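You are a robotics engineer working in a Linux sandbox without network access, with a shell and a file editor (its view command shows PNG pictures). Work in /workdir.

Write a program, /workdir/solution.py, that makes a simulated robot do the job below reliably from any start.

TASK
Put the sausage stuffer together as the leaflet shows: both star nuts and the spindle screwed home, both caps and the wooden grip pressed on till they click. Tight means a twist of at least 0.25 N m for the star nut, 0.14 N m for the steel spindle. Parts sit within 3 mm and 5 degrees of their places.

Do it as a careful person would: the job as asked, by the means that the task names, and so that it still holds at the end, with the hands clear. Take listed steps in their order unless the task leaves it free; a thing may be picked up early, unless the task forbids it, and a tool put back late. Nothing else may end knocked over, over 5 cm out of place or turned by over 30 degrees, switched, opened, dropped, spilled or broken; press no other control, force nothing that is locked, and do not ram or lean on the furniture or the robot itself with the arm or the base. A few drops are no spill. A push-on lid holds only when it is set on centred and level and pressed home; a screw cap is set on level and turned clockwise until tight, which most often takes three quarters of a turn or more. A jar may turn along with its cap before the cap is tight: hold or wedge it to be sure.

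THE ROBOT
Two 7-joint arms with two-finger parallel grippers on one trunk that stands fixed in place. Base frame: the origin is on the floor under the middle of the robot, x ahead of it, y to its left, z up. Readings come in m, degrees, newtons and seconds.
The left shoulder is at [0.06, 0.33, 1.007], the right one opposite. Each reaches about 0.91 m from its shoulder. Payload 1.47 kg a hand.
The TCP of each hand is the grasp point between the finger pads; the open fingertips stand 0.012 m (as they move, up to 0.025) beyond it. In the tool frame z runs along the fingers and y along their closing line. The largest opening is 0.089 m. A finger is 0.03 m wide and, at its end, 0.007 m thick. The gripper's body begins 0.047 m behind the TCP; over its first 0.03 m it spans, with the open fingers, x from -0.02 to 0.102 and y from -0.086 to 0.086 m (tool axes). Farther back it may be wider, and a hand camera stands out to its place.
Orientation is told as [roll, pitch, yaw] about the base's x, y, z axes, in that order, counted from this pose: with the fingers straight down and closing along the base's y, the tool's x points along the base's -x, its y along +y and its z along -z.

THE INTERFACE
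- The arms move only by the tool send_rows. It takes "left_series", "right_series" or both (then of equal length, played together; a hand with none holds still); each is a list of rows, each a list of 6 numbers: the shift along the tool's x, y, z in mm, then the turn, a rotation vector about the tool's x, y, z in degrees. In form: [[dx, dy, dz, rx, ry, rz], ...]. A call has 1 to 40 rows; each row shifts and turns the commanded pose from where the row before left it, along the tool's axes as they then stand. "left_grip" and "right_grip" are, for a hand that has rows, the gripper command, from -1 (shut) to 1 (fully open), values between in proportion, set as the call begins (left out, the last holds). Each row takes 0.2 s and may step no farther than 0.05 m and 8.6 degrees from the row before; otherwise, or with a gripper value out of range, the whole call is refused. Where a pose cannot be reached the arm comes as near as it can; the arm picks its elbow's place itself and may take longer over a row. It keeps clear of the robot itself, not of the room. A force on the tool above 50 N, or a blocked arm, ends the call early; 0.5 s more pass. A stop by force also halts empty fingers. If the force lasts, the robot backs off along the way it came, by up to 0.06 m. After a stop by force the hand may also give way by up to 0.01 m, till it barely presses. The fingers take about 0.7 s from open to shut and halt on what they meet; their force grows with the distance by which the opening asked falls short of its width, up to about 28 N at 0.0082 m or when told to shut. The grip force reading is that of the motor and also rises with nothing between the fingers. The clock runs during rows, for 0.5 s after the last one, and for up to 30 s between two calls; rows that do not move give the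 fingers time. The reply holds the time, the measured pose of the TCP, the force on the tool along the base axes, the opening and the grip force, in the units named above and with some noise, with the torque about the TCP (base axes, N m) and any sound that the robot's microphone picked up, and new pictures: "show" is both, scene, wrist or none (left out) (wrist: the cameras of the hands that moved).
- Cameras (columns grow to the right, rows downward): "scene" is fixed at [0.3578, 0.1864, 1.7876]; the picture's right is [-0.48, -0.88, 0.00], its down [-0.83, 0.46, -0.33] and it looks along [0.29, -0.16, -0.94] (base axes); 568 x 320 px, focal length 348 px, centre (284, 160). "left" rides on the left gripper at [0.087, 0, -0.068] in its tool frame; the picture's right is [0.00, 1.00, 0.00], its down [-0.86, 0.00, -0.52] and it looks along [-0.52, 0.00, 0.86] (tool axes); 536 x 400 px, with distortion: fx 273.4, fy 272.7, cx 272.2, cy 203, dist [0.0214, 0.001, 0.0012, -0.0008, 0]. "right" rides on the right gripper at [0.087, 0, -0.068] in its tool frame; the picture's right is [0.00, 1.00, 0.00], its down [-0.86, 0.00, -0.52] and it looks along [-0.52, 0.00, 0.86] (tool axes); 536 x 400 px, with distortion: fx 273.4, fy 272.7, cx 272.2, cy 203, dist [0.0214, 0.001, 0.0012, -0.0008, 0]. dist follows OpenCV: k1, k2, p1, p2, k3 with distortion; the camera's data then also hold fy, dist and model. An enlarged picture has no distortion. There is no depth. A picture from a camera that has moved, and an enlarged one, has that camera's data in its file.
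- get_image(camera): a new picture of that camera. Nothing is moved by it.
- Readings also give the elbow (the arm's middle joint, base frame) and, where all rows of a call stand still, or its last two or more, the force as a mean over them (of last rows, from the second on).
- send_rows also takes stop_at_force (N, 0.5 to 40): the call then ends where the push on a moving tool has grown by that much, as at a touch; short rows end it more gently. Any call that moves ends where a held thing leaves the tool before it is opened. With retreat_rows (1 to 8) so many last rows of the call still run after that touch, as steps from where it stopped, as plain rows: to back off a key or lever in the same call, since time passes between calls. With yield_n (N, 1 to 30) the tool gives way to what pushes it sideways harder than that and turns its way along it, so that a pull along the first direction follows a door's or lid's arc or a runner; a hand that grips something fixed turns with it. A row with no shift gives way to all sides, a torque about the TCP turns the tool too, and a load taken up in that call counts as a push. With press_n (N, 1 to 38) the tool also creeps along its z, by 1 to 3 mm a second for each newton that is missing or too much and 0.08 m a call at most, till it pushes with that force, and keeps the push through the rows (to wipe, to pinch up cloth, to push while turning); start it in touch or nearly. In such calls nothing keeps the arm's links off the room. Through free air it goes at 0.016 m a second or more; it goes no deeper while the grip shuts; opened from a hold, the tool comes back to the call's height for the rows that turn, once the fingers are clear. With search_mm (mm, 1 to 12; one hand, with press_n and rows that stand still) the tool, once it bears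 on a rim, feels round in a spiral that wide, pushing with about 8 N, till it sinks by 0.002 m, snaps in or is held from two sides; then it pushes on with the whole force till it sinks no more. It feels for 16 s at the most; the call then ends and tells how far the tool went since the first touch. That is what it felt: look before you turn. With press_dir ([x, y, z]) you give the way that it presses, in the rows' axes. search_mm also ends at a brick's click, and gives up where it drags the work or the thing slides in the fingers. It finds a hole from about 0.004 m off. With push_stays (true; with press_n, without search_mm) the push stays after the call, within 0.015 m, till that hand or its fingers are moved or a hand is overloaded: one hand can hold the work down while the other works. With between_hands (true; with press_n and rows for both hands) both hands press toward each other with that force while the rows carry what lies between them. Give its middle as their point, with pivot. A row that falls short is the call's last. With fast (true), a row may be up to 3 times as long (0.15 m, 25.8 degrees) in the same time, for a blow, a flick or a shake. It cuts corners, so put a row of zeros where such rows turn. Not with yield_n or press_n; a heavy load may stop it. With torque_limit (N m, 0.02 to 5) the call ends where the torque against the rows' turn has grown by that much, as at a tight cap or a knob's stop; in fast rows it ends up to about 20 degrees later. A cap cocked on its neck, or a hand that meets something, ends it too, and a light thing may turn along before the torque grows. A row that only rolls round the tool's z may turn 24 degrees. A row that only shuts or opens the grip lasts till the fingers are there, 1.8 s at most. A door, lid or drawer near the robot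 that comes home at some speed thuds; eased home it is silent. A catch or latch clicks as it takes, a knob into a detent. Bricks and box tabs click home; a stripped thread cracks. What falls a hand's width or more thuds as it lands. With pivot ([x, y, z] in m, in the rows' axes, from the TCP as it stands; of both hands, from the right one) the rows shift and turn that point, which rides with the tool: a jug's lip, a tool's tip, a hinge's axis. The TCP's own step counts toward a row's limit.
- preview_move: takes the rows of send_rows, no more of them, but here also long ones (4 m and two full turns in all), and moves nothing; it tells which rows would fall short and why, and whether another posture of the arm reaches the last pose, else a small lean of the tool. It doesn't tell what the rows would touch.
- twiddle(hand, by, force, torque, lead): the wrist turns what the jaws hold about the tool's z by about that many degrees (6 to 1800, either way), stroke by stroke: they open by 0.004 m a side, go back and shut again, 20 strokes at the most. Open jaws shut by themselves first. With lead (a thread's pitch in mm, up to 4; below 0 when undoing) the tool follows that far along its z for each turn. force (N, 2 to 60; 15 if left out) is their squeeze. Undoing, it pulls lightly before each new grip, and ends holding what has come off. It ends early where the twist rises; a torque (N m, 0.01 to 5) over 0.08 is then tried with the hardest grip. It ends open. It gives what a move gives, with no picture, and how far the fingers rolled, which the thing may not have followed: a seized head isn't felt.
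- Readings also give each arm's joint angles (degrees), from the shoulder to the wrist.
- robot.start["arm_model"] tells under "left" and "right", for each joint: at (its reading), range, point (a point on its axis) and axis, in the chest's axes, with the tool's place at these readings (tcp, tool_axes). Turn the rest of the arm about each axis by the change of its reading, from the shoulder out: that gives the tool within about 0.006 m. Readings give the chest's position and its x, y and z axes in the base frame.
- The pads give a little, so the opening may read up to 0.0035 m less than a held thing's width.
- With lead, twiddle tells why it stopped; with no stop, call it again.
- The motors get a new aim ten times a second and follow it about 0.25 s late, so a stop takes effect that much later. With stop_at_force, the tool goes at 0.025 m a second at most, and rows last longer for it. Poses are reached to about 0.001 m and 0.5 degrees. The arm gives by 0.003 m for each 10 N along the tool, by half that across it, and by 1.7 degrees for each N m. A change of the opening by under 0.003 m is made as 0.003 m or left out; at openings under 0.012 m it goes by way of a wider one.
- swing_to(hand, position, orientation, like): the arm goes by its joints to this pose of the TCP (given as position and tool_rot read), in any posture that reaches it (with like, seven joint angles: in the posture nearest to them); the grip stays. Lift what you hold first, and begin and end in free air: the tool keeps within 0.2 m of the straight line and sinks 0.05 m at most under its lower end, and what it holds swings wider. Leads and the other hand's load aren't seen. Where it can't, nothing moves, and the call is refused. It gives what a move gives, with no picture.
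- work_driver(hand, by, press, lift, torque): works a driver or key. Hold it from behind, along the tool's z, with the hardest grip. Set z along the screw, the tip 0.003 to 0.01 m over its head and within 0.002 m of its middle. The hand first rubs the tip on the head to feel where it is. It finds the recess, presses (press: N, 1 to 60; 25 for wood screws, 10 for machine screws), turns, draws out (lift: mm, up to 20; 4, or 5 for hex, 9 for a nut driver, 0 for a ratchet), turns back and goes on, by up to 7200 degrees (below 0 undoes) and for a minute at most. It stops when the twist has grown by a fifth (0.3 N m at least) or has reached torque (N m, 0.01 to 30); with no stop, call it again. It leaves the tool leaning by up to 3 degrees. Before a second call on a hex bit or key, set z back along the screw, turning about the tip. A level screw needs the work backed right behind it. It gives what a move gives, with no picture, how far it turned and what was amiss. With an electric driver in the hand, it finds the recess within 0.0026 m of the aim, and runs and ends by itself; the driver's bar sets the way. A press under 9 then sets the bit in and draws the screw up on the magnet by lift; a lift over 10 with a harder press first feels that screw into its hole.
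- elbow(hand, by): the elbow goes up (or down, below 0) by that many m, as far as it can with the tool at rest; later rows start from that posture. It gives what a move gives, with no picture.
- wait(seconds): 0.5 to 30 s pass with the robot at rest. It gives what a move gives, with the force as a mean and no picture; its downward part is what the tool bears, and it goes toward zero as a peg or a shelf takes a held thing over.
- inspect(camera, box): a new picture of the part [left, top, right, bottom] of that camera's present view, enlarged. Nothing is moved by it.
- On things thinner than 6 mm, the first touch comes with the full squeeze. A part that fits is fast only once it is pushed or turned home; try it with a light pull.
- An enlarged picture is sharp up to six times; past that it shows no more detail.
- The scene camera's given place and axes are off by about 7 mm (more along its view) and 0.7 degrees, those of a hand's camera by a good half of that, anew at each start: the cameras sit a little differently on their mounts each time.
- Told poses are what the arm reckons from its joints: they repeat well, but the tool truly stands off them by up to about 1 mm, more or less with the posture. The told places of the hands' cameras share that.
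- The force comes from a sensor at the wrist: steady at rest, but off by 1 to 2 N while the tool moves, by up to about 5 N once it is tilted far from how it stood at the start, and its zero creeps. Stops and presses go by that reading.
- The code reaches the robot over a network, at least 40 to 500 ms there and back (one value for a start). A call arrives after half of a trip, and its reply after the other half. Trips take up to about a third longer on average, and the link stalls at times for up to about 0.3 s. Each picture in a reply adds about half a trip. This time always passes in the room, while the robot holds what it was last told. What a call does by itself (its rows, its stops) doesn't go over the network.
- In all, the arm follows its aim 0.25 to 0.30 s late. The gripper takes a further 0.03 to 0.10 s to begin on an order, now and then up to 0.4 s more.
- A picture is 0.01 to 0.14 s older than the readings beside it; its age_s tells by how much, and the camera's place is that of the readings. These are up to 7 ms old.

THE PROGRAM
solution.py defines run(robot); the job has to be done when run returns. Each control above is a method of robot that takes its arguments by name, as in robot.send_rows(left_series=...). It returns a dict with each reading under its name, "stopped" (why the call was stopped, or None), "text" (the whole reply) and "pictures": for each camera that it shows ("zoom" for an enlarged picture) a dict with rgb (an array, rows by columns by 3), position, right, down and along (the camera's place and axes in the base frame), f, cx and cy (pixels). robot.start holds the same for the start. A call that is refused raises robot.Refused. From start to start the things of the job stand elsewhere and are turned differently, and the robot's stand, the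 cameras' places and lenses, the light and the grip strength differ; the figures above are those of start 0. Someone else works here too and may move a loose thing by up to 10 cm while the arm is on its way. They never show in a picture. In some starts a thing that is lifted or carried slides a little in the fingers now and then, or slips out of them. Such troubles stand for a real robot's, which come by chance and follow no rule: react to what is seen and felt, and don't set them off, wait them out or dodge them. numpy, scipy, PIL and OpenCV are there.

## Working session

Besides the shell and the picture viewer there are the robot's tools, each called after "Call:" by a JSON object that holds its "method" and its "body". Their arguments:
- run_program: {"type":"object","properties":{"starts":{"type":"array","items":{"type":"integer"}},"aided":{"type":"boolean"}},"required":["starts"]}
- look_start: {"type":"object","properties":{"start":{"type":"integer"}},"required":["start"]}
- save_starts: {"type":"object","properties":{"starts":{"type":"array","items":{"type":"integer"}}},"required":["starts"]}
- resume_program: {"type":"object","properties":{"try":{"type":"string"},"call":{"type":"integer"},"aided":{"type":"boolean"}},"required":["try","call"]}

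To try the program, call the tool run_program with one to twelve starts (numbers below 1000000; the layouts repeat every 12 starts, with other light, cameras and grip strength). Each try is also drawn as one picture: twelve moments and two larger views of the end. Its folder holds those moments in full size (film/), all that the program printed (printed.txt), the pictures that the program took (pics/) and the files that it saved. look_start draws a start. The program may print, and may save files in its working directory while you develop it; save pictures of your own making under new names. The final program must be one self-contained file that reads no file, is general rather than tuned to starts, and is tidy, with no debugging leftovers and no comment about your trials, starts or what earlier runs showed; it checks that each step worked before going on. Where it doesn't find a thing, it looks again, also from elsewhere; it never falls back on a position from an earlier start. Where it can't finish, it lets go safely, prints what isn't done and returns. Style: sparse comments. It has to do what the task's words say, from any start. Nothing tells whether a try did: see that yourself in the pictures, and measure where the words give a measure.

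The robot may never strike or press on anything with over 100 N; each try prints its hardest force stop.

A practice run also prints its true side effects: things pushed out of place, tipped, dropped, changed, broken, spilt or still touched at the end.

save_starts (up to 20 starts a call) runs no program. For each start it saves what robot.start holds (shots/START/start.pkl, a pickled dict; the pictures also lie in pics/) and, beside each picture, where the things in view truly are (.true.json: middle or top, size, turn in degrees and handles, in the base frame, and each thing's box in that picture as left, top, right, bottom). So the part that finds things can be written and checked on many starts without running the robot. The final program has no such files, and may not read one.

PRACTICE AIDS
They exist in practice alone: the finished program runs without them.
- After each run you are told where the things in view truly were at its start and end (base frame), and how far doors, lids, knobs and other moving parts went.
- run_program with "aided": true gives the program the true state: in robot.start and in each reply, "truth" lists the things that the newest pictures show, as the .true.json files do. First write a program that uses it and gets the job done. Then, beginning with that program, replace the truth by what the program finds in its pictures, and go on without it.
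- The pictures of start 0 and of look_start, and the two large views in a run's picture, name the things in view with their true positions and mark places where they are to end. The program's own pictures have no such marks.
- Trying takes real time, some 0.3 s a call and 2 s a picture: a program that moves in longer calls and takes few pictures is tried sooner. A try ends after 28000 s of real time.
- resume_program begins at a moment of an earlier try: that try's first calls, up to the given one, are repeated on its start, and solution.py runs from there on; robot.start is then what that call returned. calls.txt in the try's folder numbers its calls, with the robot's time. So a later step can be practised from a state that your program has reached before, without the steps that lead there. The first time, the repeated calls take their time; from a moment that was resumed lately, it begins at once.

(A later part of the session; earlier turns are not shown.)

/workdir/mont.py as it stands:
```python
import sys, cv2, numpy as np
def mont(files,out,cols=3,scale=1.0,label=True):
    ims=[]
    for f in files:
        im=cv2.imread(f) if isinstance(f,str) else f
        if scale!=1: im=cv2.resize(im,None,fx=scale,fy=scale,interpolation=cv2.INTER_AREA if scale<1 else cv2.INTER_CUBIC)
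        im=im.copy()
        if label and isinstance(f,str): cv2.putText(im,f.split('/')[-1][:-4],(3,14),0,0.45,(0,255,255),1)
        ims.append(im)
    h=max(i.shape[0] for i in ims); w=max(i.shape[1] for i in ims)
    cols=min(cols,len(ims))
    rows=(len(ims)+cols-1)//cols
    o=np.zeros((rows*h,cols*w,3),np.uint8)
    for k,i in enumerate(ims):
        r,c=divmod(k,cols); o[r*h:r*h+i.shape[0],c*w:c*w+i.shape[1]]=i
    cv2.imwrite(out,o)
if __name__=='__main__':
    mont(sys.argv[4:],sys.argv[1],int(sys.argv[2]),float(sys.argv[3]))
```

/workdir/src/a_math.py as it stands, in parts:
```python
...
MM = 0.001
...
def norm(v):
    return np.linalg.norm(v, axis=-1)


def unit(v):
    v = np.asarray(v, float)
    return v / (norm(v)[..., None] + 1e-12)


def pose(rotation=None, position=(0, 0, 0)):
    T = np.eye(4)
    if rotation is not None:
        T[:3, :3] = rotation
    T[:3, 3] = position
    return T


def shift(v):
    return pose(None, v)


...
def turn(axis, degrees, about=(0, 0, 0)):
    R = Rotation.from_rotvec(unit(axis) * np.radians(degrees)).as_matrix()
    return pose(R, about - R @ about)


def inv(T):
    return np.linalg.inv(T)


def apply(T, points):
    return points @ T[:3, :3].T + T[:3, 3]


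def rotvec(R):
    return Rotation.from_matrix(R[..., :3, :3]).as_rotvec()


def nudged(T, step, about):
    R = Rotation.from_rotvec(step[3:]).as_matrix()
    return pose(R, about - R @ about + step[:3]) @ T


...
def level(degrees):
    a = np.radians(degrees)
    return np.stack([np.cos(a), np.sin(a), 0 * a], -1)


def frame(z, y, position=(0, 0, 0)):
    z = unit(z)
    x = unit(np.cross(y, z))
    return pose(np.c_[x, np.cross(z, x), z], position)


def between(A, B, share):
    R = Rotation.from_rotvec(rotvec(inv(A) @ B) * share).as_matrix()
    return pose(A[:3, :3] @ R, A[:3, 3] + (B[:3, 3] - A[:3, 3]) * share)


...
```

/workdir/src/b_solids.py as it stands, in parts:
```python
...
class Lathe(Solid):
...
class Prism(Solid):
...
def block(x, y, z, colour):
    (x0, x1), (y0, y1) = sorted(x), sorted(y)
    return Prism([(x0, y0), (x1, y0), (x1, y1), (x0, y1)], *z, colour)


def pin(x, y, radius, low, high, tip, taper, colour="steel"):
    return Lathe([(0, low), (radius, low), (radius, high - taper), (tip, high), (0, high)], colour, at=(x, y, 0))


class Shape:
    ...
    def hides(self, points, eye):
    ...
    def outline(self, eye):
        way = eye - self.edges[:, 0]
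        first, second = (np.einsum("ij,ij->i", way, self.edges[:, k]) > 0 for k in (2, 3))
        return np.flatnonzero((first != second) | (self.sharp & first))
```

View /workdir/v/a.png

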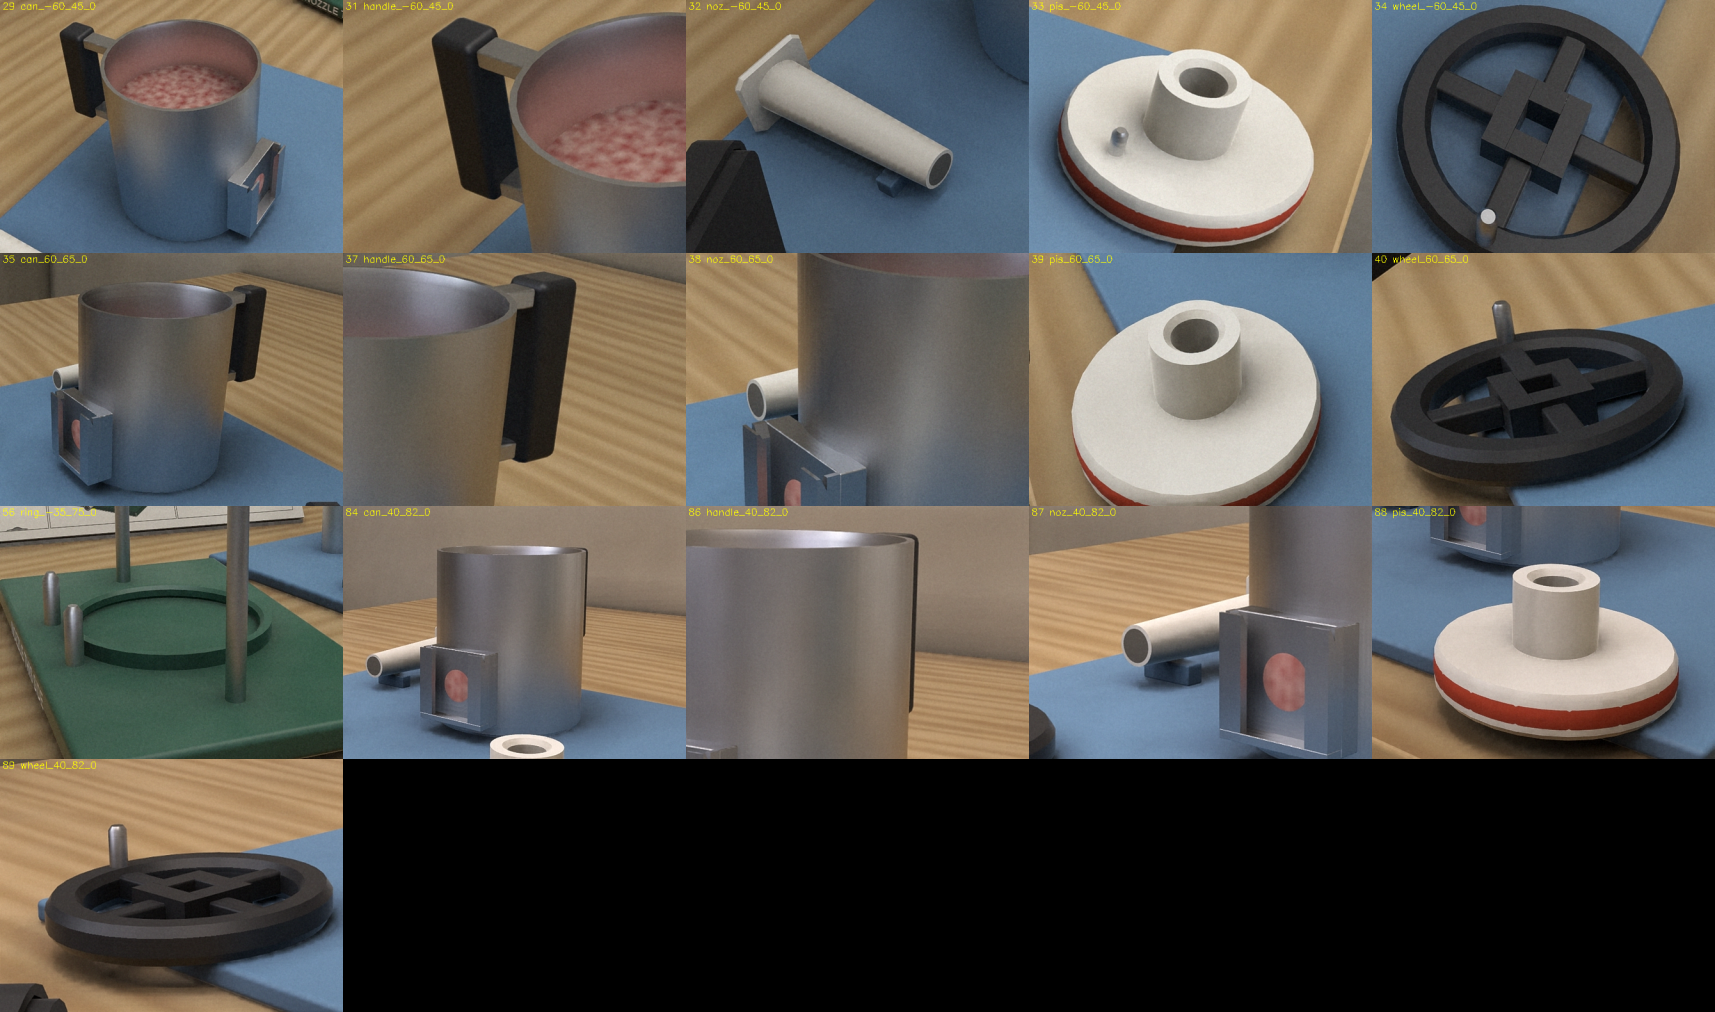

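```bash
cd /workdir; cat > exp/vis0.py <<'E'
class View:
    def __init__(self, picture, camera, screens=()):
        self.rgb, self.f = picture["rgb"], picture["f"]
        self.centre = np.array([picture["cx"], picture["cy"]]) - 0.5
        self.camera, self.screens = camera, list(screens)
        self.size = np.array(self.rgb.shape[1::-1])
        soft = np.log(cv2.GaussianBlur(self.rgb.astype(np.float32), (0, 0), 1.0) + 40)
        self.slopes = [cv2.Sobel(soft, -1, dx, 1 - dx, scale=1 / 8) for dx in (1, 0)]
        soft = cv2.GaussianBlur(self.rgb.astype(np.float32), (0, 0), 1.0)
        light = cv2.GaussianBlur(soft, (0, 0), 8).mean(2, keepdims=True) + 30
        self.slopes = [cv2.Sobel(soft, -1, dx, 1 - dx, scale=1 / 8) / light for dx in (1, 0)]

    @property
    def eye(self):
        return self.camera[:3, 3]

    def pixels(self, points):
        p = (points - self.eye) @ self.camera[:3, :3]
        return self.centre + self.f * p[..., :2] / np.maximum(p[..., 2:], 1e-3)

    def rays(self, pixels):
        p = (np.asarray(pixels, float) - self.centre) / self.f
        return np.concatenate([p, np.ones(p.shape[:-1] + (1,))], -1) @ self.camera[:3, :3].T

    def shows(self, points, screens=(), margin=3):
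        uv = self.pixels(points)
        seen = ((uv > margin) & (uv < self.size - 1 - margin)).all(1)
        for shape, T in self.screens + list(screens):
            back = inv(T)
            seen[seen] = ~shape.hides(apply(back, points[seen]), apply(back, self.eye))
        return seen

    def edges(self, shape, T, screens=()):
        which = shape.outline(apply(inv(T), self.eye))
        rows = shape.edges[which]
        lifted = apply(T, rows[:, 0] + 0.3 * MM * unit(rows[:, 2] + rows[:, 3]))
        across = norm(np.cross(unit(lifted - self.eye), rows[:, 1] @ T[:3, :3].T)) > 0.25
        return which[across & self.shows(lifted, [(shape, T), *screens])]

    def trace(self, points, tangents, reach):
        """For each model edge point: its side direction, the picture edge's offset along it, and that edge's weight."""
        side = unit(np.cross(points - self.eye, tangents))
        uv = self.pixels(points)
        along = unit(self.pixels(points + 1e-4 * tangents) - uv)
        normal = along[:, ::-1] * [1, -1]
        scale = np.sum((self.pixels(points + 1e-4 * side) - uv) * normal, 1) / 1e-4
        span = int(np.ceil(max(reach * np.median(np.abs(scale)), 2))) + 1
        steps = np.arange(-span, span + 1)
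        grid = uv[:, None] + normal[:, None] * steps[:, None]
        gx, gy = (sum(cv2.remap(slope, (grid + k * along[:, None]).astype(np.float32), None, cv2.INTER_LINEAR)
                      for k in (-2, 0, 2)) / 3 for slope in self.slopes)
        strength, skew = (norm(gx * d[:, :1, None] + gy * d[:, 1:, None]) for d in (normal, along))
        left, mid, right = strength[:, :-2], strength[:, 1:-1], strength[:, 2:]
        clear = np.maximum(mid - 2 * skew[:, 1:-1] - 0.006, 0)
        weight = clear / (clear + 0.03) * ((mid > left) & (mid >= right))
        best = np.arange(len(uv)), np.argmax(weight * np.exp(-1.5 * (steps[1:-1] / span) ** 2), 1)
        peak = 0.5 * (left[best] - right[best]) / np.minimum(left[best] - 2 * mid[best] + right[best], -1e-9)
        return side, (steps[1:-1][best[1]] + np.clip(peak, -1, 1)) / scale, weight[best]
E
cat > exp/dims.py <<'E'
import pickle,re,sys,json,os
for f in ('src/a_math.py','src/b_solids.py','exp/vis0.py'): exec(open('/workdir/'+f).read())
sys.path.insert(0,'/workdir')
from mont import mont
np.set_printoptions(precision=2,suppress=True,linewidth=170)
class D(dict):
    __getattr__=dict.__getitem__
def campose(p): return pose(Rotation.from_matrix(np.c_[p['right'],p['down'],p['along']]).as_matrix(),p['position'])
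def star(r0,r1,n=48): return [(level(a)[:2]*(r0+r1*np.cos(np.radians(6*a)))) for a in np.arange(n)*360/n]
M={}
M['base']=(lambda d:[block((-d.l,d.l),(-d.w,d.w),(0,d.h),'green'),
  Lathe([(d.ri,d.h),(d.ro,d.h),(d.ro,d.rh),(d.rc,d.rh),(d.ri,d.rch)],'green')]+[pin(s*d.rx,0,d.rr,d.h,d.top,d.rt,d.rtp) for s in (-1,1)]+[pin(s*d.px,-d.py,d.pr,d.h,d.ph,d.pt,d.ptp) for s in (-1,1)],
  dict(l=110,w=68,h=12,ri=44,ro=50,rh=18,rc=46,rch=16,rx=80,rr=4.5,top=169,rt=3.3,rtp=2.5,px=26,py=53,pr=4,ph=36,pt=2,ptp=4))
M['can']=(lambda d:[Lathe([(0,0),(d.ro-1,0),(d.ro,1),(d.ro,d.h),(d.rc,d.h),(d.rc-1,d.h-3),(d.rc-1,d.m),(0,d.m)],'steel'),
  block((-d.ow,d.ow),(-d.oy,-d.oy0),(d.oz0,d.oz1),'steel'),block((-d.hw,d.hw),(d.hy0,d.hy1),(d.hz0,d.hz1),'black'),
  block((-d.aw,d.aw),(42,d.hy0),(d.a0,d.a1),'steel'),block((-d.aw,d.aw),(42,d.hy0),(d.b0,d.b1),'steel'),block((-d.ow,d.ow),(-d.ly1,-d.oy),(d.oz0,d.fz),'steel')]+
  [block((s*d.sx,s*d.ow),(-d.ly0,-d.oy),(d.oz0,d.oz1),'steel') for s in (-1,1)]+[block((s*d.lx,s*d.ow),(-d.ly1,-d.lyc),(d.oz0,d.oz1),'steel') for s in (-1,1)],
  dict(ro=43,h=100,rc=41,m=58,ow=21,oy=50,oy0=41,oz0=9,oz1=47,hw=7,hy0=60,hy1=78,hz0=38,hz1=100,aw=5,a0=90,a1=96,b0=42,b1=48,ly1=57.5,ly0=54.5,lyc=56.5,fz=12,sx=19.5,lx=12.5))
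def octa(h,c): return [(h,-c),(h,c),(c,h),(-c,h),(-h,c),(-h,-c),(-c,-h),(c,-h)]
M['noz']=(lambda d:[Prism(octa(d.h,d.c),0,d.t,'white'),Lathe([(0,d.t),(d.r0,d.t),(d.r1,d.l),(0,d.l)],'white')],dict(h=17,c=14,t=3,r0=11,r1=8,l=87))
M['pis']=(lambda d:[Lathe([(0,0),(d.r-2,0),(d.r,2),(d.r,d.h0),(d.rt,d.h),(d.b,d.h),(d.b,d.top),(d.bc,d.top),(d.bi,d.top-2),(d.bi,d.h+4),(0,d.h+4)],'white'),pin(d.px,0,d.pr,d.h,d.ph,d.pt,2)],
  dict(r=39.3,h0=14,rt=37.5,h=16,b=13,top=36,bc=9,bi=7.5,px=26,pr=3,ph=26,pt=2))
M['wheel']=(lambda d:[Lathe([(d.ri,d.z0+2),(d.rit,d.z0),(d.rot,d.z0),(d.ro,d.z0+2),(d.ro,d.zc),(d.rot,d.z1),(d.rit,d.z1),(d.ri,d.zc)],'black'),pin(d.px,0,d.pr,d.z1,d.ph,d.pt,2)]+
  [x for s in (-1,1) for x in (block((-d.hub,d.hub),(s*d.sq,s*d.hub),(0,d.hz),'black'),block((s*d.sq,s*d.hub),(-d.sq,d.sq),(0,d.hz),'black'),block((s*d.hub,s*d.ri),(-d.sw,d.sw),(d.s0,d.s1),'black'),block((-d.sw,d.sw),(s*d.hub,s*d.ri),(d.s0,d.s1),'black'))],
  dict(ri=34,ro=45,rit=36,rot=43,z0=2,z1=12,zc=10,px=39.5,pr=3,ph=26,pt=2,hub=13,sq=5.5,hz=12,sw=4,s0=4,s1=10))
M['bar']=(lambda d:[block((-d.l,d.l),(-d.w,d.w),(0,d.h),'green'),Lathe([(d.bi,d.h),(d.bo,d.h),(d.bo,d.top),(d.bc,d.top),(d.bi,d.bch)],'brass')]+[Lathe([(0,d.h),(d.hr,d.h),(d.hr,d.h+.05),(0,d.h+.05)],'black',at=(s*d.hx,0,0)) for s in (-1,1)],
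  dict(l=97,w=15,h=14,bi=6.5,bo=13,top=32,bc=8,bch=30.5,hr=5,hx=80))
M['nut']=(lambda d:[Prism(star(d.r0,d.r1),d.z0,d.h,'black'),Lathe([(0,0),(d.b,0),(d.b,d.z0),(0,d.z0)],'black'),Lathe([(0,d.h),(d.hr,d.h),(d.hr,d.h+.05),(0,d.h+.05)],'black')],dict(r0=18,r1=2,z0=7,h=20,b=10,hr=4.4))
M['vent']=(lambda d:[pin(0,0,d.r,0,d.h,d.t,d.tp,'yellow')],dict(r=7,h=26,t=5.5,tp=2))
M['red']=(lambda d:[Lathe([(0,0),(d.r,0),(d.r,d.h),(d.r*.55,d.h1),(0,d.top)],'red')],dict(r=11,h=15,h1=17.2,top=18))
M['grip']=(lambda d:[Lathe([(0,0),(d.r0,0),(d.r1,d.z1),(d.r2,d.z2),(d.r3,d.z3),(d.r4,d.h),(0,d.h)],'wood')],dict(r0=8,r1=8,z1=12,r2=10.5,z2=26,r3=9.5,z3=37,r4=5,h=40))
M['tube']=(lambda d:[Lathe([(d.ri,0),(d.r,0),(d.r,d.h),(d.rc,d.h),(d.ri,d.hc)],'steel')],dict(r=9,ri=5,rc=6.5,h=130,hc=128.5))
M['sock']=(lambda d:[Lathe([(d.ri,0),(d.r,0),(d.r,d.h),(d.rc,d.h),(d.ri,d.hc)],'blue')],dict(r=11,ri=7,rc=8,h=30,hc=29))
M['spindle']=(lambda d:[Lathe([(0,0),(d.t,0),(d.r,2),(d.r,d.c0),(d.cr,d.c0),(d.cr,d.c1),(0,d.c1)],'steel'),block((-d.sq,d.sq),(-d.sq,d.sq),(d.c1,d.s1),'steel'),pin(0,0,d.pr,d.s1,d.top,d.pt,2)],dict(t=4,r=5.7,c0=74,cr=16,c1=88,sq=5,s1=100,pr=3,top=110,pt=2))
def P(x,y,z,yaw): return shift([x,y,z])@turn(Z,yaw)
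T0=dict(base=P(.659,.084,.72,164),can=P(.687,.405,.728,-90),noz=P(.72,.51,.745,-90)@turn(X,90)@shift([0,0,-.0435]),pis=P(.555,.307,.728,51),wheel=P(.565,.498,.728,92),bar=P(.655,-.145,.728,-90),
  nut=P(.58,-.133,.728,-90),vent=P(.655,-.28,.728,0),red=P(.58,-.198,.728,0),grip=P(.552,-.242,.728,0),tube=P(.73,-.175,.728,0),sock=P(.71,-.30,.728,0),
  spindle=P(.555,-.32,.738,148)@turn(Y,76)@turn(Z,0)@shift([0,0,-.055]))
def fit(name,views,T,d=None,free=True,reaches=(3,3,2,1.5,1,1,.7,.7,.5,.5),vs=.4,vr=1e-4,fixed=(),step=1.0,show=None,hold=None):
    """pose + dims + a small rigid offset per view"""
    build,d0=M[name];d=D({k:v+1.37e-3*(i+1)**.5 for i,(k,v) in enumerate((d or d0).items())});keys=[k for k in d if k not in fixed] if free else []
    nv=len(views);off=np.zeros((nv,6))
    for it,reach in enumerate(reaches):
        S=Shape(build(d),step);dS=[]
        for k in keys:
            e=D(d);e[k]+=1e-5;S2=Shape(build(e),step);dS.append((S2.edges[:,0]-S.edges[:,0])/1e-8 if len(S2.edges)==len(S.edges) else 0*S.edges[:,0])
        n=6+6*nv+len(keys);H=np.zeros((n,n));g=np.zeros(n);c=apply(T,S.middle);ims=[];rs=[]
        for i,v in enumerate(views):
            Ti=nudged(T,off[i],c);w=v.edges(S,Ti)
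            if len(w)<5: continue
            p=apply(Ti,S.edges[w,0]);side,r,wt=v.trace(p,S.edges[w,1]@Ti[:3,:3].T,reach*MM)
            wt=wt/(1+(r/(reach*MM/3))**2)**2
            J=np.zeros((len(p),n));J[:,:6]=np.c_[side,np.cross(p-c,side)];J[:,6+6*i:12+6*i]=J[:,:6]
            if it>1:
                for j,x in enumerate(dS): J[:,6+6*nv+j]=((x[w]@Ti[:3,:3].T)*side).sum(1)
            H+=J.T@(J*wt[:,None])/(.5*MM)**2;g+=J.T@(wt*r)/(.5*MM)**2;rs.append(wt.mean())
            if show is not None and it==len(reaches)-1:
                im=v.rgb[:,:,::-1].copy()
                if name in('wheel','nut','finger'): im=(255*(im/255)**.55).astype(np.uint8)
                for (x,y),k in zip(v.pixels(p),wt): cv2.circle(im,(int(x*8),int(y*8)),8,(0,255,0) if k>.15 else (0,0,255),-1,cv2.LINE_AA,3)
                show.append(im)
        pr=np.r_[np.ones(3)/.02**2,np.ones(3)/.2**2,np.tile(np.r_[np.ones(3)/(vs*MM)**2,np.ones(3)/vr**2],nv),np.ones(len(keys))/(1*MM)**2]
        if hold is not None: pr[hold]=1e14
        g[6:6+6*nv]-=pr[6:6+6*nv]*off.ravel()
        x=np.linalg.solve(H+np.diag(pr),g);T=nudged(T,x[:6],c);off+=x[6:6+6*nv].reshape(-1,6)
        for j,k in enumerate(keys): d[k]+=x[6+6*nv+j]/MM
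    return T,d,off,np.array(rs),c
def load(*runs):
    return [e for r in runs for e in pickle.load(open(f'/workdir/runs/{r}/log.pkl','rb'))]
E
cat > exp/cal2.py <<'E'
exec(open('/workdir/exp/dims.py').read())
from scipy.optimize import least_squares
log=load('006_start4','007_start4')
E=[e for e in log if e['tag'].startswith('base_')]
V=[View(e['pic'],campose(e['pic'])) for e in E]
sh=[]
T,d,off,rs,c=fit('base',V,T0['base'],reaches=(8,8,5,3,3,2,1.5,1,1,.7,.7),vs=20,vr=.1,show=sh,step=2)
print({k:round(v,2) for k,v in d.items()},rs)
Ts=[nudged(T,o,c) for o in off]
pickle.dump([dict(e,pic=None,cam=campose(e['pic']),obs=inv(campose(e['pic']))@t) for e,t in zip(E,Ts)],open('/workdir/exp/obs.pkl','wb'))
mont(sh[::3][:9],'/workdir/v/a.png',3,1)
E
time python3 exp/cal2.py
```

```text
{'l': np.float64(110.76), 'w': np.float64(68.26), 'h': np.float64(10.89), 'ri': np.float64(45.69), 'ro': np.float64(49.87), 'rh': np.float64(16.04), 'rc': np.float64(45.7), 'rch': np.float64(15.99), 'rx': np.float64(80.58), 'rr': np.float64(3.88), 'top': np.float64(167.59), 'rt': np.float64(3.01), 'rtp': np.float64(3.73), 'px': np.float64(26.09), 'py': np.float64(52.54), 'pr': np.float64(2.64), 'ph': np.float64(35.39), 'pt': np.float64(2.09), 'ptp': np.float64(2.33)} [0.44 0.27 0.28 0.46 0.43 0.42 0.25 0.31 0.28 0.26 0.24 0.26 0.37 0.47 0.47 0.2  0.37 0.15 0.34 0.21 0.18 0.14 0.22 0.16 0.26 0.36 0.37]
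real	0m11.412s
user	0m15.085s
sys	0m0.462s
```

View /workdir/v/a.png

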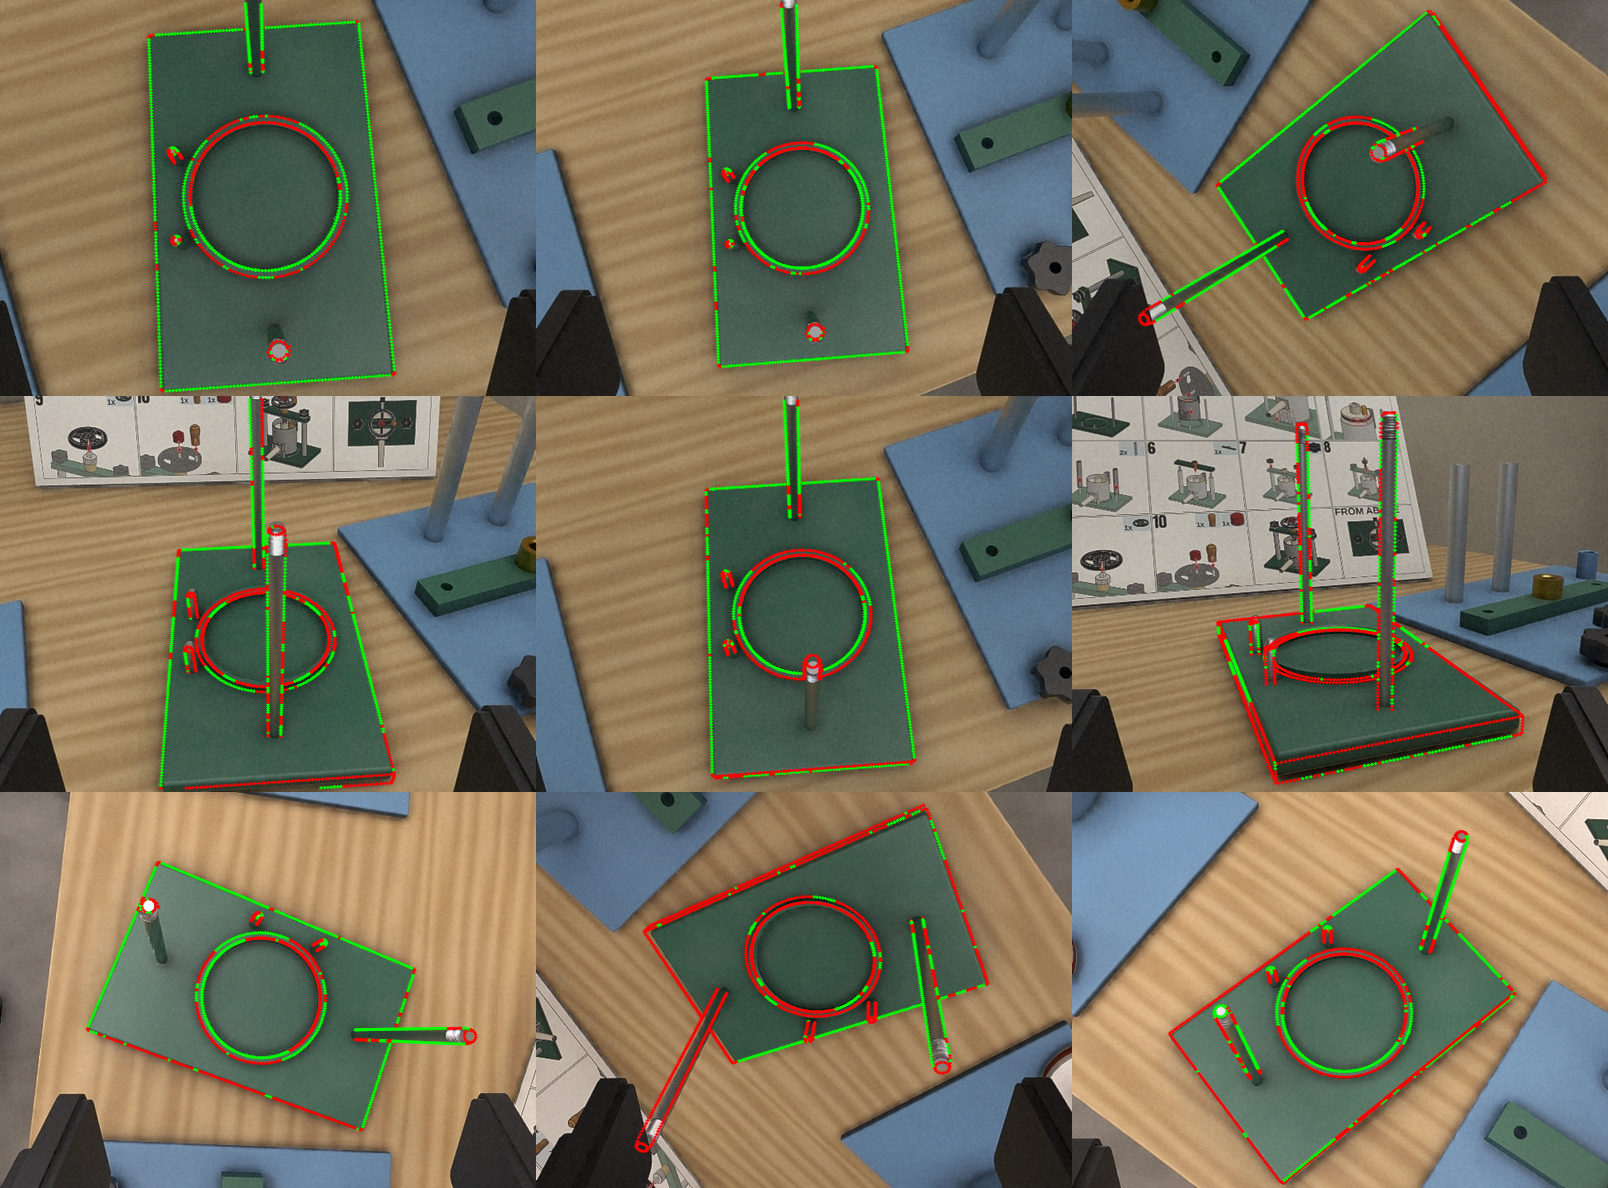

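```bash
cd /workdir; cat > exp/cal3.py <<'E'
exec(open('/workdir/exp/dims.py').read())
log=load('006_start4','007_start4')
for arm in ('left','right'):
    E=[];
    for e in log:
        if e['arm']==arm and (not E or np.abs(E[-1]['q']-e['q']).max()>1): E.append(e)
    A=np.vstack([np.c_[e['T'][:3,:3],np.eye(3)] for e in E]);b=np.concatenate([e['pic']['position']-e['T'][:3,3] for e in E])*1000
    x=np.linalg.lstsq(A,b,rcond=None)[0];print(arm,x,(A@x-b).std())
    for e in E[::2]: print('  ',e['q'].round(),(e['pic']['position']-e['T'][:3,3])*1000-e['T'][:3,:3]@x[:3])
# pixel convention: zoom vs full
def K(p): return np.array([[p['f'],0,p['cx']],[0,p.get('fy',p['f']),p['cy']],[0,0,1]])
for i,j in ((45,47),(45,50),(45,51),(47,50),(0,1),(1,2),(0,4)):
    a,b=log[i]['pic'],log[j]['pic'];h,w=b['rgb'].shape[:2]
    Ka,Kb=K(a),K(b);Ka[:2,2]-=.5;Kb[:2,2]-=.5
    mx,my=cv2.initUndistortRectifyMap(Ka,np.array(a.get('dist',np.zeros(5))),None,Kb,(w,h),cv2.CV_32FC1)
    ga=cv2.remap(cv2.cvtColor(a['rgb'],cv2.COLOR_RGB2GRAY),mx,my,cv2.INTER_CUBIC);gb=cv2.GaussianBlur(cv2.cvtColor(b['rgb'],cv2.COLOR_RGB2GRAY),(0,0),b['f']/a['f']*.6)
    m=cv2.erode(((mx>0)&(my>0)&(mx<535)&(my<395)).astype(np.uint8),np.ones((9,9)))
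    cc,W=cv2.findTransformECC(gb,ga,np.eye(2,3,dtype=np.float32),cv2.MOTION_AFFINE,(3,100,1e-6),m,5)
    print(log[i]['tag'],log[j]['tag'],b['rgb'].shape,round(b['f']/a['f'],2),round(cc,3),(W@[w/2,h/2,1]-[w/2,h/2])*a['f']/b['f'],(W[0,0]-1)*100,(W[1,1]-1)*100)
E
python3 exp/cal3.py
```

```text
left [ 86.52  -0.02 -67.72   0.18   0.7   -0.06] 0.14791634891098787
   [  6.  -3. -17. 136.  18.  17. -27.] [ 0.41  0.54 -0.01]
   [ 13.   9.  -9. 116. -38.  55. 120.] [-0.17  0.61 -0.07]
   [ 54.  12. -27. 142. -89.  63. 150.] [ 0.1   0.86 -0.03]
   [  0.  29.  28. 162.   7. -86. -12.] [ 0.17  0.91 -0.28]
   [ -4.  45.  15. 105.  -9. -49.  -6.] [ 0.1   0.68 -0.16]
   [  7.   9.   4. 111.  42.  47. -98.] [0.21 0.6  0.06]
   [   7.   15.    2.   99.   30.   66. -149.] [ 0.3   0.57 -0.14]
   [  16.   18.    4.   92.    7.   71. -170.] [ 0.33  0.81 -0.1 ]
   [ 61.  24.   1. 112. -76.  78. 134.] [ 0.3   0.58 -0.03]
   [ 22. -25.   0. 148. -12.   6.  13.] [0.42 0.53 0.04]
   [-26.  -2.  49. 135.  -3.   5.   6.] [-0.13  0.79 -0.34]
   [ -53.   43.    1.   88.   65.   97. -134.] [ 0.2   0.59 -0.16]
   [  48.   42.   12.  148. -159.  117.  175.] [ 0.23  0.63 -0.15]
   [  23.   57.  -25.  156.  152.  142. -175.] [ 0.19  0.87 -0.14]
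right [ 86.57   0.02 -67.68  -1.71   0.57   0.68] 0.13211562517239925
   [-131.    2.  144.  134.  -26.   18.   35.] [-1.77  0.52  0.64]
   [-142.  -12.  137.  115.   48.   59. -123.] [-1.68  0.73  0.71]
   [ 34.  13.   1. 117.  -1.   9.   0.] [-1.51  0.41  0.66]
   [ 22.  25.   2.  90.  40.  52. -96.] [-1.94  0.66  0.67]
   [  20.   34.    4.   72.   26.   74. -146.] [-1.6   0.34  0.8 ]
   [ 36.  28.  -3. 152.  -1. -76.   1.] [-1.52  0.53  0.73]
   [ 33.  -8.   1. 134.   0.   4.  -0.] [-1.61  0.74  0.74]
   [ -5.  17.  39. 115. -33.  13.  24.] [-1.61  0.5   0.57]
   [  66.   62.    2.  110. -156.  106.  174.] [-1.69  0.76  0.53]
full_leaf_-15_50_0 leaf (396, 536, 3) 2.22 0.993 [-0.07 -0.19] 0.033557415 -0.07466078
full_leaf_-15_50_0 leaf (396, 536, 3) 2.2 0.994 [-0.01 -0.13] 0.04053116 -0.050276518
full_leaf_-15_50_0 leaf (396, 536, 3) 2.2 0.994 [-0.04 -0.08] -0.02604127 -0.08007288
leaf leaf (396, 536, 3) 0.99 0.998 [0.14 0.17] -0.05079508 -0.11588931
full_L_0_0_0 can_0_0_0 (396, 536, 3) 2.63 0.983 [ 0.09 -0.08] -0.2359271 -0.0076413155
can_0_0_0 outlet_0_0_0 (396, 536, 3) 2.66 0.988 [0.01 0.31] 0.1912713 0.15946627
full_L_0_0_0 pis_0_0_0 (396, 536, 3) 4.9 0.995 [0.13 0.17] -0.07907748 0.42932034
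```

```bash
cd /workdir; cat >> exp/dims.py <<'E'
MOUNT=frame([-.5175,0,.8557],[-.8557,0,-.5175],mm(86.54,0,-67.7))
def tool(e):
    A=e['T'];B=campose(e['pic'])@inv(MOUNT);T=between(A,B,.5);T[:3,3]=A[:3,3];return T
E
cat > exp/cal4.py <<'E'
exec(open('/workdir/exp/dims.py').read())
from scipy.optimize import least_squares
import scipy.sparse as sp
log=load('006_start4','007_start4')
def K(p): return np.array([[p['f'],0,p['cx']-.5],[0,p.get('fy',p['f']),p['cy']-.5],[0,0,1]])
def nrm(p,uv): return cv2.undistortPoints(np.asarray(uv,float).reshape(-1,1,2),K(p),np.array(p.get('dist',np.zeros(5)),float)).reshape(-1,2)
grp=[];k=-1
for i,e in enumerate(log):
    if i==0 or e['arm']!=log[i-1]['arm'] or np.abs(log[i-1]['q']-e['q']).max()>1: k+=1;grp.append([])
    e['g']=k;grp[k].append(e)
print('cam noise',np.mean([np.std([np.degrees(rotvec(inv(campose(g[0]['pic']))@campose(e['pic']))) for e in g],0) for g in grp if len(g)>5],0),np.mean([np.std([e['pic']['position']*1e3 for e in g],0) for g in grp if len(g)>5],0))
V=[e for e in log if e['tag'].split('_')[0] in('full','base','leaf','bar','can')]
sift=cv2.SIFT_create(contrastThreshold=0.02,enable_precise_upscale=True)
F=[]
for e in V:
    k,d=sift.detectAndCompute(cv2.cvtColor(e['pic']['rgb'],cv2.COLOR_RGB2GRAY),None);F.append((np.c_[nrm(e['pic'],[x.pt for x in k]),np.ones(len(k))],d,np.array([x.size for x in k])))
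I,J,A,B,W=[],[],[],[],[]
for i in range(len(V)):
    for j in range(i):
        Ca,Cb=tool(V[i])@MOUNT,tool(V[j])@MOUNT
        if norm(Ca[:3,3]-Cb[:3,3])<.01 and V[i]['g']==V[j]['g']: continue
        m=[a for a,b in cv2.BFMatcher().knnMatch(F[i][1],F[j][1],2) if a.distance<.7*b.distance and F[i][2][a.queryIdx]<8]
        if len(m)<6 or norm(Ca[:3,3]-Cb[:3,3])<.03: continue
        a,b=unit(F[i][0][[x.queryIdx for x in m]]),unit(F[j][0][[x.trainIdx for x in m]])
        ra,rb=a@Ca[:3,:3].T,b@Cb[:3,:3].T;n=np.cross(ra,rb);t=Cb[:3,3]-Ca[:3,3]
        da=(np.cross(t,rb)*n).sum(1)/(n*n).sum(1);p=Ca[:3,3]+ra*da[:,None]
        ok=(abs(unit(n)@t)<.012)&(da>.17)&(p[:,2]>.70)&(p[:,2]<1.05)&(da<1.2)
        I+=[V[i]['g']]*ok.sum();J+=[V[j]['g']]*ok.sum();A+=list(a[ok]);B+=list(b[ok])
I,J,A,B=map(np.array,(I,J,A,B));print(len(I))
TT=np.array([tool(g[0]) for g in grp]);arm=np.array([g[0]['arm']=='right' for g in grp]).astype(int);n=len(grp)
def res(x,sp_,sr):
    Dm=[MOUNT@pose(Rotation.from_rotvec(x[k:k+3]/1e3).as_matrix(),x[k+3:k+6]/1e3) for k in (0,6)]
    o=x[17:].reshape(n,6)/1e3;T=TT.copy();T[:,:3,3]+=o[:,:3]+arm[:,None]*x[12:15]/1e3;T[:,:3,:3]=Rotation.from_rotvec(o[:,3:]).as_matrix()@T[:,:3,:3]
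    C=T@np.array(Dm)[arm];s=np.c_[np.ones((n,2)),1+x[15:17][arm]/1e3]
    ra=unit(np.einsum('nij,nj->ni',C[I,:3,:3],A*s[I]));rb=unit(np.einsum('nij,nj->ni',C[J,:3,:3],B*s[J]));t=unit(C[J,:3,3]-C[I,:3,3])
    na,nb=np.cross(t,ra),np.cross(t,rb)
    r=(na*rb).sum(1)/np.sqrt((na*na).sum(1)+(nb*nb).sum(1))*273/.3
    return np.r_[r,(x[17:].reshape(n,6)/np.r_[[sp_]*3,[sr]*3]).ravel(),x[15:17]/3]
x=np.zeros(17+6*n)
for sp_,sr,fs in ((.1,.4,10),(.1,.4,1),(1,.4,1),(1,2,1),(.5,.6,1)):
    s=least_squares(res,x,args=(sp_,sr),loss='cauchy',f_scale=fs,max_nfev=25);x=s.x
    print(sp_,sr,'cost',round(s.cost),np.median(abs(s.fun[:len(I)]))*.3,x[:17],x[17:].reshape(n,6).std(0))
o=x[17:].reshape(n,6)
for k in range(n):
    c=((I==k)|(J==k)).sum()
    if c>1500: print(grp[k][0]['arm'][0],grp[k][0]['q'].round(),c,o[k])
pickle.dump(x,open('/workdir/exp/cal4.pkl','wb'))
E
time python3 exp/cal4.py
```

```text
cam noise [0. 0. 0.] [0.02 0.01 0.05]
36951
0.1 0.4 cost 188849 0.21166642738460004 [  3.8    2.78   4.98   0.58   1.82 -16.01  -4.49   5.51   0.16  -4.49  -3.31 -18.74  -1.16   0.04  -1.05  33.16  27.26] [0.62 0.98 1.21 2.52 4.48 1.59]
0.1 0.4 cost 18631 0.1616404794582665 [  4.66   1.04   5.86   1.3    2.26  -5.68  -5.25   4.52  -0.13  -5.01  -3.25 -13.78   0.5   -0.05  -1.51   5.66   7.36] [3.23 1.76 1.67 1.65 2.69 3.41]
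1 0.4 cost 18500 0.16213555800509563 [  4.29   1.04   4.3    1.15   2.25  -6.55  -5.75   3.45  -1.74  -4.7   -3.49 -14.36   0.36   0.19  -1.57   7.99   9.55] [1.95 1.39 1.19 1.71 2.47 2.37]
1 2 cost 18428 0.1622071398863768 [  4.21   1.33   4.84   1.18   2.2   -7.21  -6.95   4.39  -1.56  -4.77  -3.7  -15.18   0.31   0.12  -1.74   8.75  10.41] [2.2  0.74 1.3  1.99 2.62 1.34]
0.5 0.6 cost 18500 0.16196828894206314 [  4.27   1.04   4.59   1.2    2.27  -6.75  -6.68   3.99  -1.67  -4.64  -3.55 -14.83   0.53   0.09  -1.6    7.98   9.71] [2.11 0.65 1.22 1.71 2.35 1.31]
l [ 70.  -3. -49. 133. -20.   8.  19.] 1809 [-0.12 -0.01  0.13 -0.02  0.35 -0.  ]
l [  0.  29.  28. 162.   7. -86. -12.] 2096 [ 0.2   0.94  0.66 -0.1   0.04 -1.9 ]
l [ -26.   44.   12.   91. -112.  -66.   51.] 2521 [ 0.2   0.41 -0.25 -2.77  0.27  0.22]
l [ -4.  45.  15. 105.  -9. -49.  -6.] 4955 [ 0.99 -0.35  1.19  3.14  7.17  0.2 ]
l [ 16.  -1.   5. 134.  -9.   6.  10.] 1927 [-0.3  -0.14 -0.09  0.16 -0.43  0.43]
l [  7.   9.   4. 111.  42.  47. -98.] 2849 [-0.06 -0.1  -0.27 -0.03 -0.11 -0.11]
l [ 37.  11.  -2. 108. -43.  51. 103.] 2483 [ 0.3   0.53 -0.07 -0.01  0.05 -1.38]
l [   7.   15.    2.   99.   30.   66. -149.] 2877 [ 0.08 -0.4  -0.01  0.14  1.52 -0.27]
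l [ 37.  18.  -1.  95. -29.  70. 153.] 3074 [ 0.47  0.61  0.21 -0.2   0.46 -0.15]
l [  16.   18.    4.   92.    7.   71. -170.] 2741 [ 0.24 -0.06 -0.14 -0.05 -0.1   0.25]
l [ 18.  25.  10. 166.   8. -88.  -3.] 3236 [-0.12  0.8   0.86 -0.12  0.12 -1.77]
l [ 61.  24.   1. 112. -76.  78. 134.] 3417 [ 0.15 -0.85 -0.07  3.07 -0.59  0.99]
l [ -16.   18.   -1.  120.   80.   74. -136.] 2865 [ 0.4   0.63 -0.66 -4.5  -0.31 -0.36]
l [ 22. -25.   0. 148. -12.   6.  13.] 2909 [ 0.07  0.25  0.67  0.07 -0.08  0.12]
r [ 34.  13.   1. 117.  -1.   9.   0.] 2856 [-0.39  0.68  0.41 -0.12 -2.25 -1.12]
r [ 47.  25.  -2.  90. -40.  52.  95.] 2006 [-0.55  0.93  0.33  0.74 -0.17 -0.01]
r [ 22.  25.   2.  90.  40.  52. -96.] 2167 [-1.1   0.63 -0.18 -0.64 -4.81 -2.46]
r [ 47.  33.  -1.  73. -28.  74. 146.] 3716 [-0.02  0.19 -1.1   3.95 -3.7   2.22]
r [  20.   34.    4.   72.   26.   74. -146.] 2376 [ 0.12 -0.27 -0.4   3.54 -4.6   0.23]
r [ 40.  36.  -3.  64.  -6.  80. 171.] 3060 [ 0.68 -0.69 -0.42  5.35 -3.74  3.23]
r [ 36.  28.  -3. 152.  -1. -76.   1.] 3445 [ 0.88 -0.2   1.62  3.92 -0.02  1.27]
r [ 71.  31.  -3. 102. -79.  72. 130.] 4045 [-0.12  0.17  0.34  0.11 -2.19  0.82]
r [ 33.  -8.   1. 134.   0.   4.  -0.] 3587 [ 0.03 -0.03  1.48  2.05 -1.03 -0.03]
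real	5m13.913s
user	6m6.921s
sys	0m15.626s
```

```bash
cd /workdir; python3 - <<'E'
s=open('exp/cal4.py').read()
s=s[:s.index("TT=np.array")]+"pickle.dump((I,J,A,B,[dict(g[0],pic=None,C=campose(g[0]['pic'])) for g in grp]),open('/workdir/exp/matches.pkl','wb'))\n"
open('exp/cal4.py','w').write(s)
E
time python3 exp/cal4.py
cat > exp/cal5.py <<'E'
exec(open('/workdir/exp/dims.py').read())
import scipy.sparse as sp
I,J,A,B,G=pickle.load(open('/workdir/exp/matches.pkl','rb'))
C0=np.array([g['C'] for g in G]);arm=np.array([g['arm']=='right' for g in G]).astype(int);n=len(G);m=len(I)
TT=C0@inv(MOUNT)
def cams(x):
    Dm=[MOUNT@pose(Rotation.from_rotvec(x[k:k+3]/1e3).as_matrix(),x[k+3:k+6]/1e3) for k in (0,6)]
    o=x[17:].reshape(n,6)/1e3;T=TT.copy();T[:,:3,3]+=o[:,:3]+arm[:,None]*x[12:15]/1e3;T[:,:3,:3]=Rotation.from_rotvec(o[:,3:]).as_matrix()@T[:,:3,:3]
    C=T@np.array(Dm)[arm]
    return np.c_[C[:,:3,3],rotvec(C@inv(C0)),1+x[15:17][arm]/1e3],C
A0=np.einsum('nij,nj->ni',C0[I,:3,:3],A*[1,1,0]);A1=C0[I,:3,2]*A[:,2:];B0=np.einsum('nij,nj->ni',C0[J,:3,:3],B*[1,1,0]);B1=C0[J,:3,2]*B[:,2:]
def epi(a,b):
    ra=unit(A0+A1*a[:,6:]);ra=Rotation.from_rotvec(a[:,3:6]).apply(ra);rb=unit(B0+B1*b[:,6:]);rb=Rotation.from_rotvec(b[:,3:6]).apply(rb);t=unit(b[:,:3]-a[:,:3])
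    na,nb=np.cross(t,ra),np.cross(t,rb)
    return (na*rb).sum(1)/np.sqrt((na*na).sum(1)+(nb*nb).sum(1))*273/.5
x=np.zeros(17+6*n)
for sp_,sr,sf,fs in ((.01,.01,.01,5),(.01,.01,.01,.5),(.01,.01,9,.5),(.5,.01,9,.5),(.01,2,9,.5),(.5,2,9,.5),(.5,2,.01,.5)):
    for it in range(12):
        c=cams(x)[0];r=epi(c[I],c[J]);e=np.eye(7)*1e-6
        Jc=sp.csr_matrix((np.concatenate([(epi(c[I]+d,c[J])-r)/1e-6 for d in e]+[(epi(c[I],c[J]+d)-r)/1e-6 for d in e]),(np.tile(np.arange(m),14),np.concatenate([I*7+k for k in range(7)]+[J*7+k for k in range(7)]))),shape=(m,7*n))
        if it==0: Jx=np.array([(cams(x+d)[0]-c).ravel()/1e-3 for d in np.eye(len(x))*1e-3]).T
        w=1/(1+(r/fs)**2);pr=1/np.r_[[5.]*15,sf,sf,np.tile([sp_]*3+[sr]*3,n)]**2
        x=x-np.linalg.solve(Jx.T@(Jc.T@sp.diags(w)@Jc)@Jx+np.diag(pr),Jx.T@(Jc.T@(w*r))+pr*x)
    print(sp_,sr,sf,'cost',round(np.log1p((r/.5)**2).sum()),x[:17],x[17:].reshape(n,6).std(0))
o=x[17:].reshape(n,6)
for k in range(n):
    c=((I==k)|(J==k)).sum()
    if c>2500: print(G[k]['arm'][0],G[k]['q'].round(),c,o[k])
pickle.dump((x,cams(x)[1]),open('/workdir/exp/cal4.pkl','wb'))
E
time python3 exp/cal5.py
```

```text
cam noise [0. 0. 0.] [0.02 0.01 0.05]
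36951
0.01 0.01 0.01 cost 47382 [ 4.12  0.98  5.01  1.24  2.02 -3.79 -6.19  5.95 -3.21 -5.39 -2.74 -9.35  2.61  0.03 -0.36  0.   -0.  ] [0.01 0.01 0.01 0.   0.01 0.  ]
0.01 0.01 0.01 cost 46527 [  4.51   0.55   5.49   1.54   2.21  -3.78  -6.29   6.97  -1.5   -5.88  -2.72 -10.67   2.9    0.52  -1.04   0.    -0.  ] [0. 0. 0. 0. 0. 0.]
0.01 0.01 9 cost 46449 [ 4.56  0.53  5.55  1.56  2.23 -4.06 -6.6   6.86 -1.54 -5.81 -2.85 -9.65  2.92  0.52 -1.26  0.72 -3.2 ] [0. 0. 0. 0. 0. 0.]
0.5 0.01 9 cost 42839 [ 4.85  1.08  4.26  1.21  2.46 -3.62 -7.23  5.12 -1.76 -5.15 -3.07 -8.76  2.47  0.53 -0.54  1.21 -0.65] [0.26 0.21 0.53 0.   0.   0.  ]
0.01 2 9 cost 42697 [  4.65   1.18   4.78   1.23   2.37  -4.14  -7.36   5.56  -1.3   -5.36  -3.39 -10.08   1.96   0.32  -0.66   2.33   2.61] [0.   0.   0.   0.95 1.46 0.66]
0.5 2 9 cost 42281 [  4.51   1.24   4.87   1.2    2.32  -4.54  -8.02   5.06  -1.18  -5.13  -3.7  -10.47   1.94   0.3   -0.82   3.04   3.4 ] [0.19 0.18 0.27 0.8  1.25 0.72]
0.5 2 0.01 cost 42341 [ 4.27  1.17  4.97  1.22  2.27 -3.28 -8.11  5.06 -1.19 -5.13 -3.71 -9.07  1.92  0.31 -0.79  0.    0.  ] [0.19 0.17 0.26 0.69 1.2  0.71]
l [ -26.   44.   12.   91. -112.  -66.   51.] 2521 [ 0.14 -0.02  0.02 -0.78  0.69  0.2 ]
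l [ -4.  45.  15. 105.  -9. -49.  -6.] 4955 [-0.07 -0.23 -0.21  0.6   1.59  0.32]
l [  7.   9.   4. 111.  42.  47. -98.] 2849 [-0.19 -0.07 -0.22 -0.55  0.04 -0.04]
l [   7.   15.    2.   99.   30.   66. -149.] 2877 [-0.   -0.11  0.01 -0.32  1.24  0.16]
l [ 37.  18.  -1.  95. -29.  70. 153.] 3074 [ 0.2   0.32  0.03  0.09  0.86 -0.18]
l [  16.   18.    4.   92.    7.   71. -170.] 2741 [ 0.09 -0.07 -0.18 -0.02  0.52 -0.15]
l [ 18.  25.  10. 166.   8. -88.  -3.] 3236 [ 0.22  0.25 -0.03  0.33  0.63 -0.43]
l [ 61.  24.   1. 112. -76.  78. 134.] 3417 [-0.06 -0.21 -0.02  0.78  0.07  0.68]
l [ -16.   18.   -1.  120.   80.   74. -136.] 2865 [ 0.24 -0.   -0.2  -1.56  0.43 -0.45]
l [ 22. -25.   0. 148. -12.   6.  13.] 2909 [ 0.08  0.05 -0.13  0.03  0.27 -0.08]
r [ 34.  13.   1. 117.  -1.   9.   0.] 2856 [-0.28  0.33  0.69 -0.13 -2.33 -1.01]
r [ 47.  33.  -1.  73. -28.  74. 146.] 3716 [-0.13 -0.   -0.34  0.49 -1.93  0.82]
r [ 40.  36.  -3.  64.  -6.  80. 171.] 3060 [ 0.45 -0.32 -0.24  0.5  -1.28  1.35]
r [ 36.  28.  -3. 152.  -1. -76.   1.] 3445 [ 0.08 -0.36  0.62  1.39 -1.7   0.82]
r [ 71.  31.  -3. 102. -79.  72. 130.] 4045 [-0.11 -0.08 -0.15  0.24 -0.79  1.43]
r [ 33.  -8.   1. 134.   0.   4.  -0.] 3587 [ 0.15 -0.03  0.38  1.18 -2.41 -0.59]
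real	0m28.542s
user	0m50.680s
sys	0m1.216s

real	0m18.328s
user	0m26.836s
sys	0m0.186s
```

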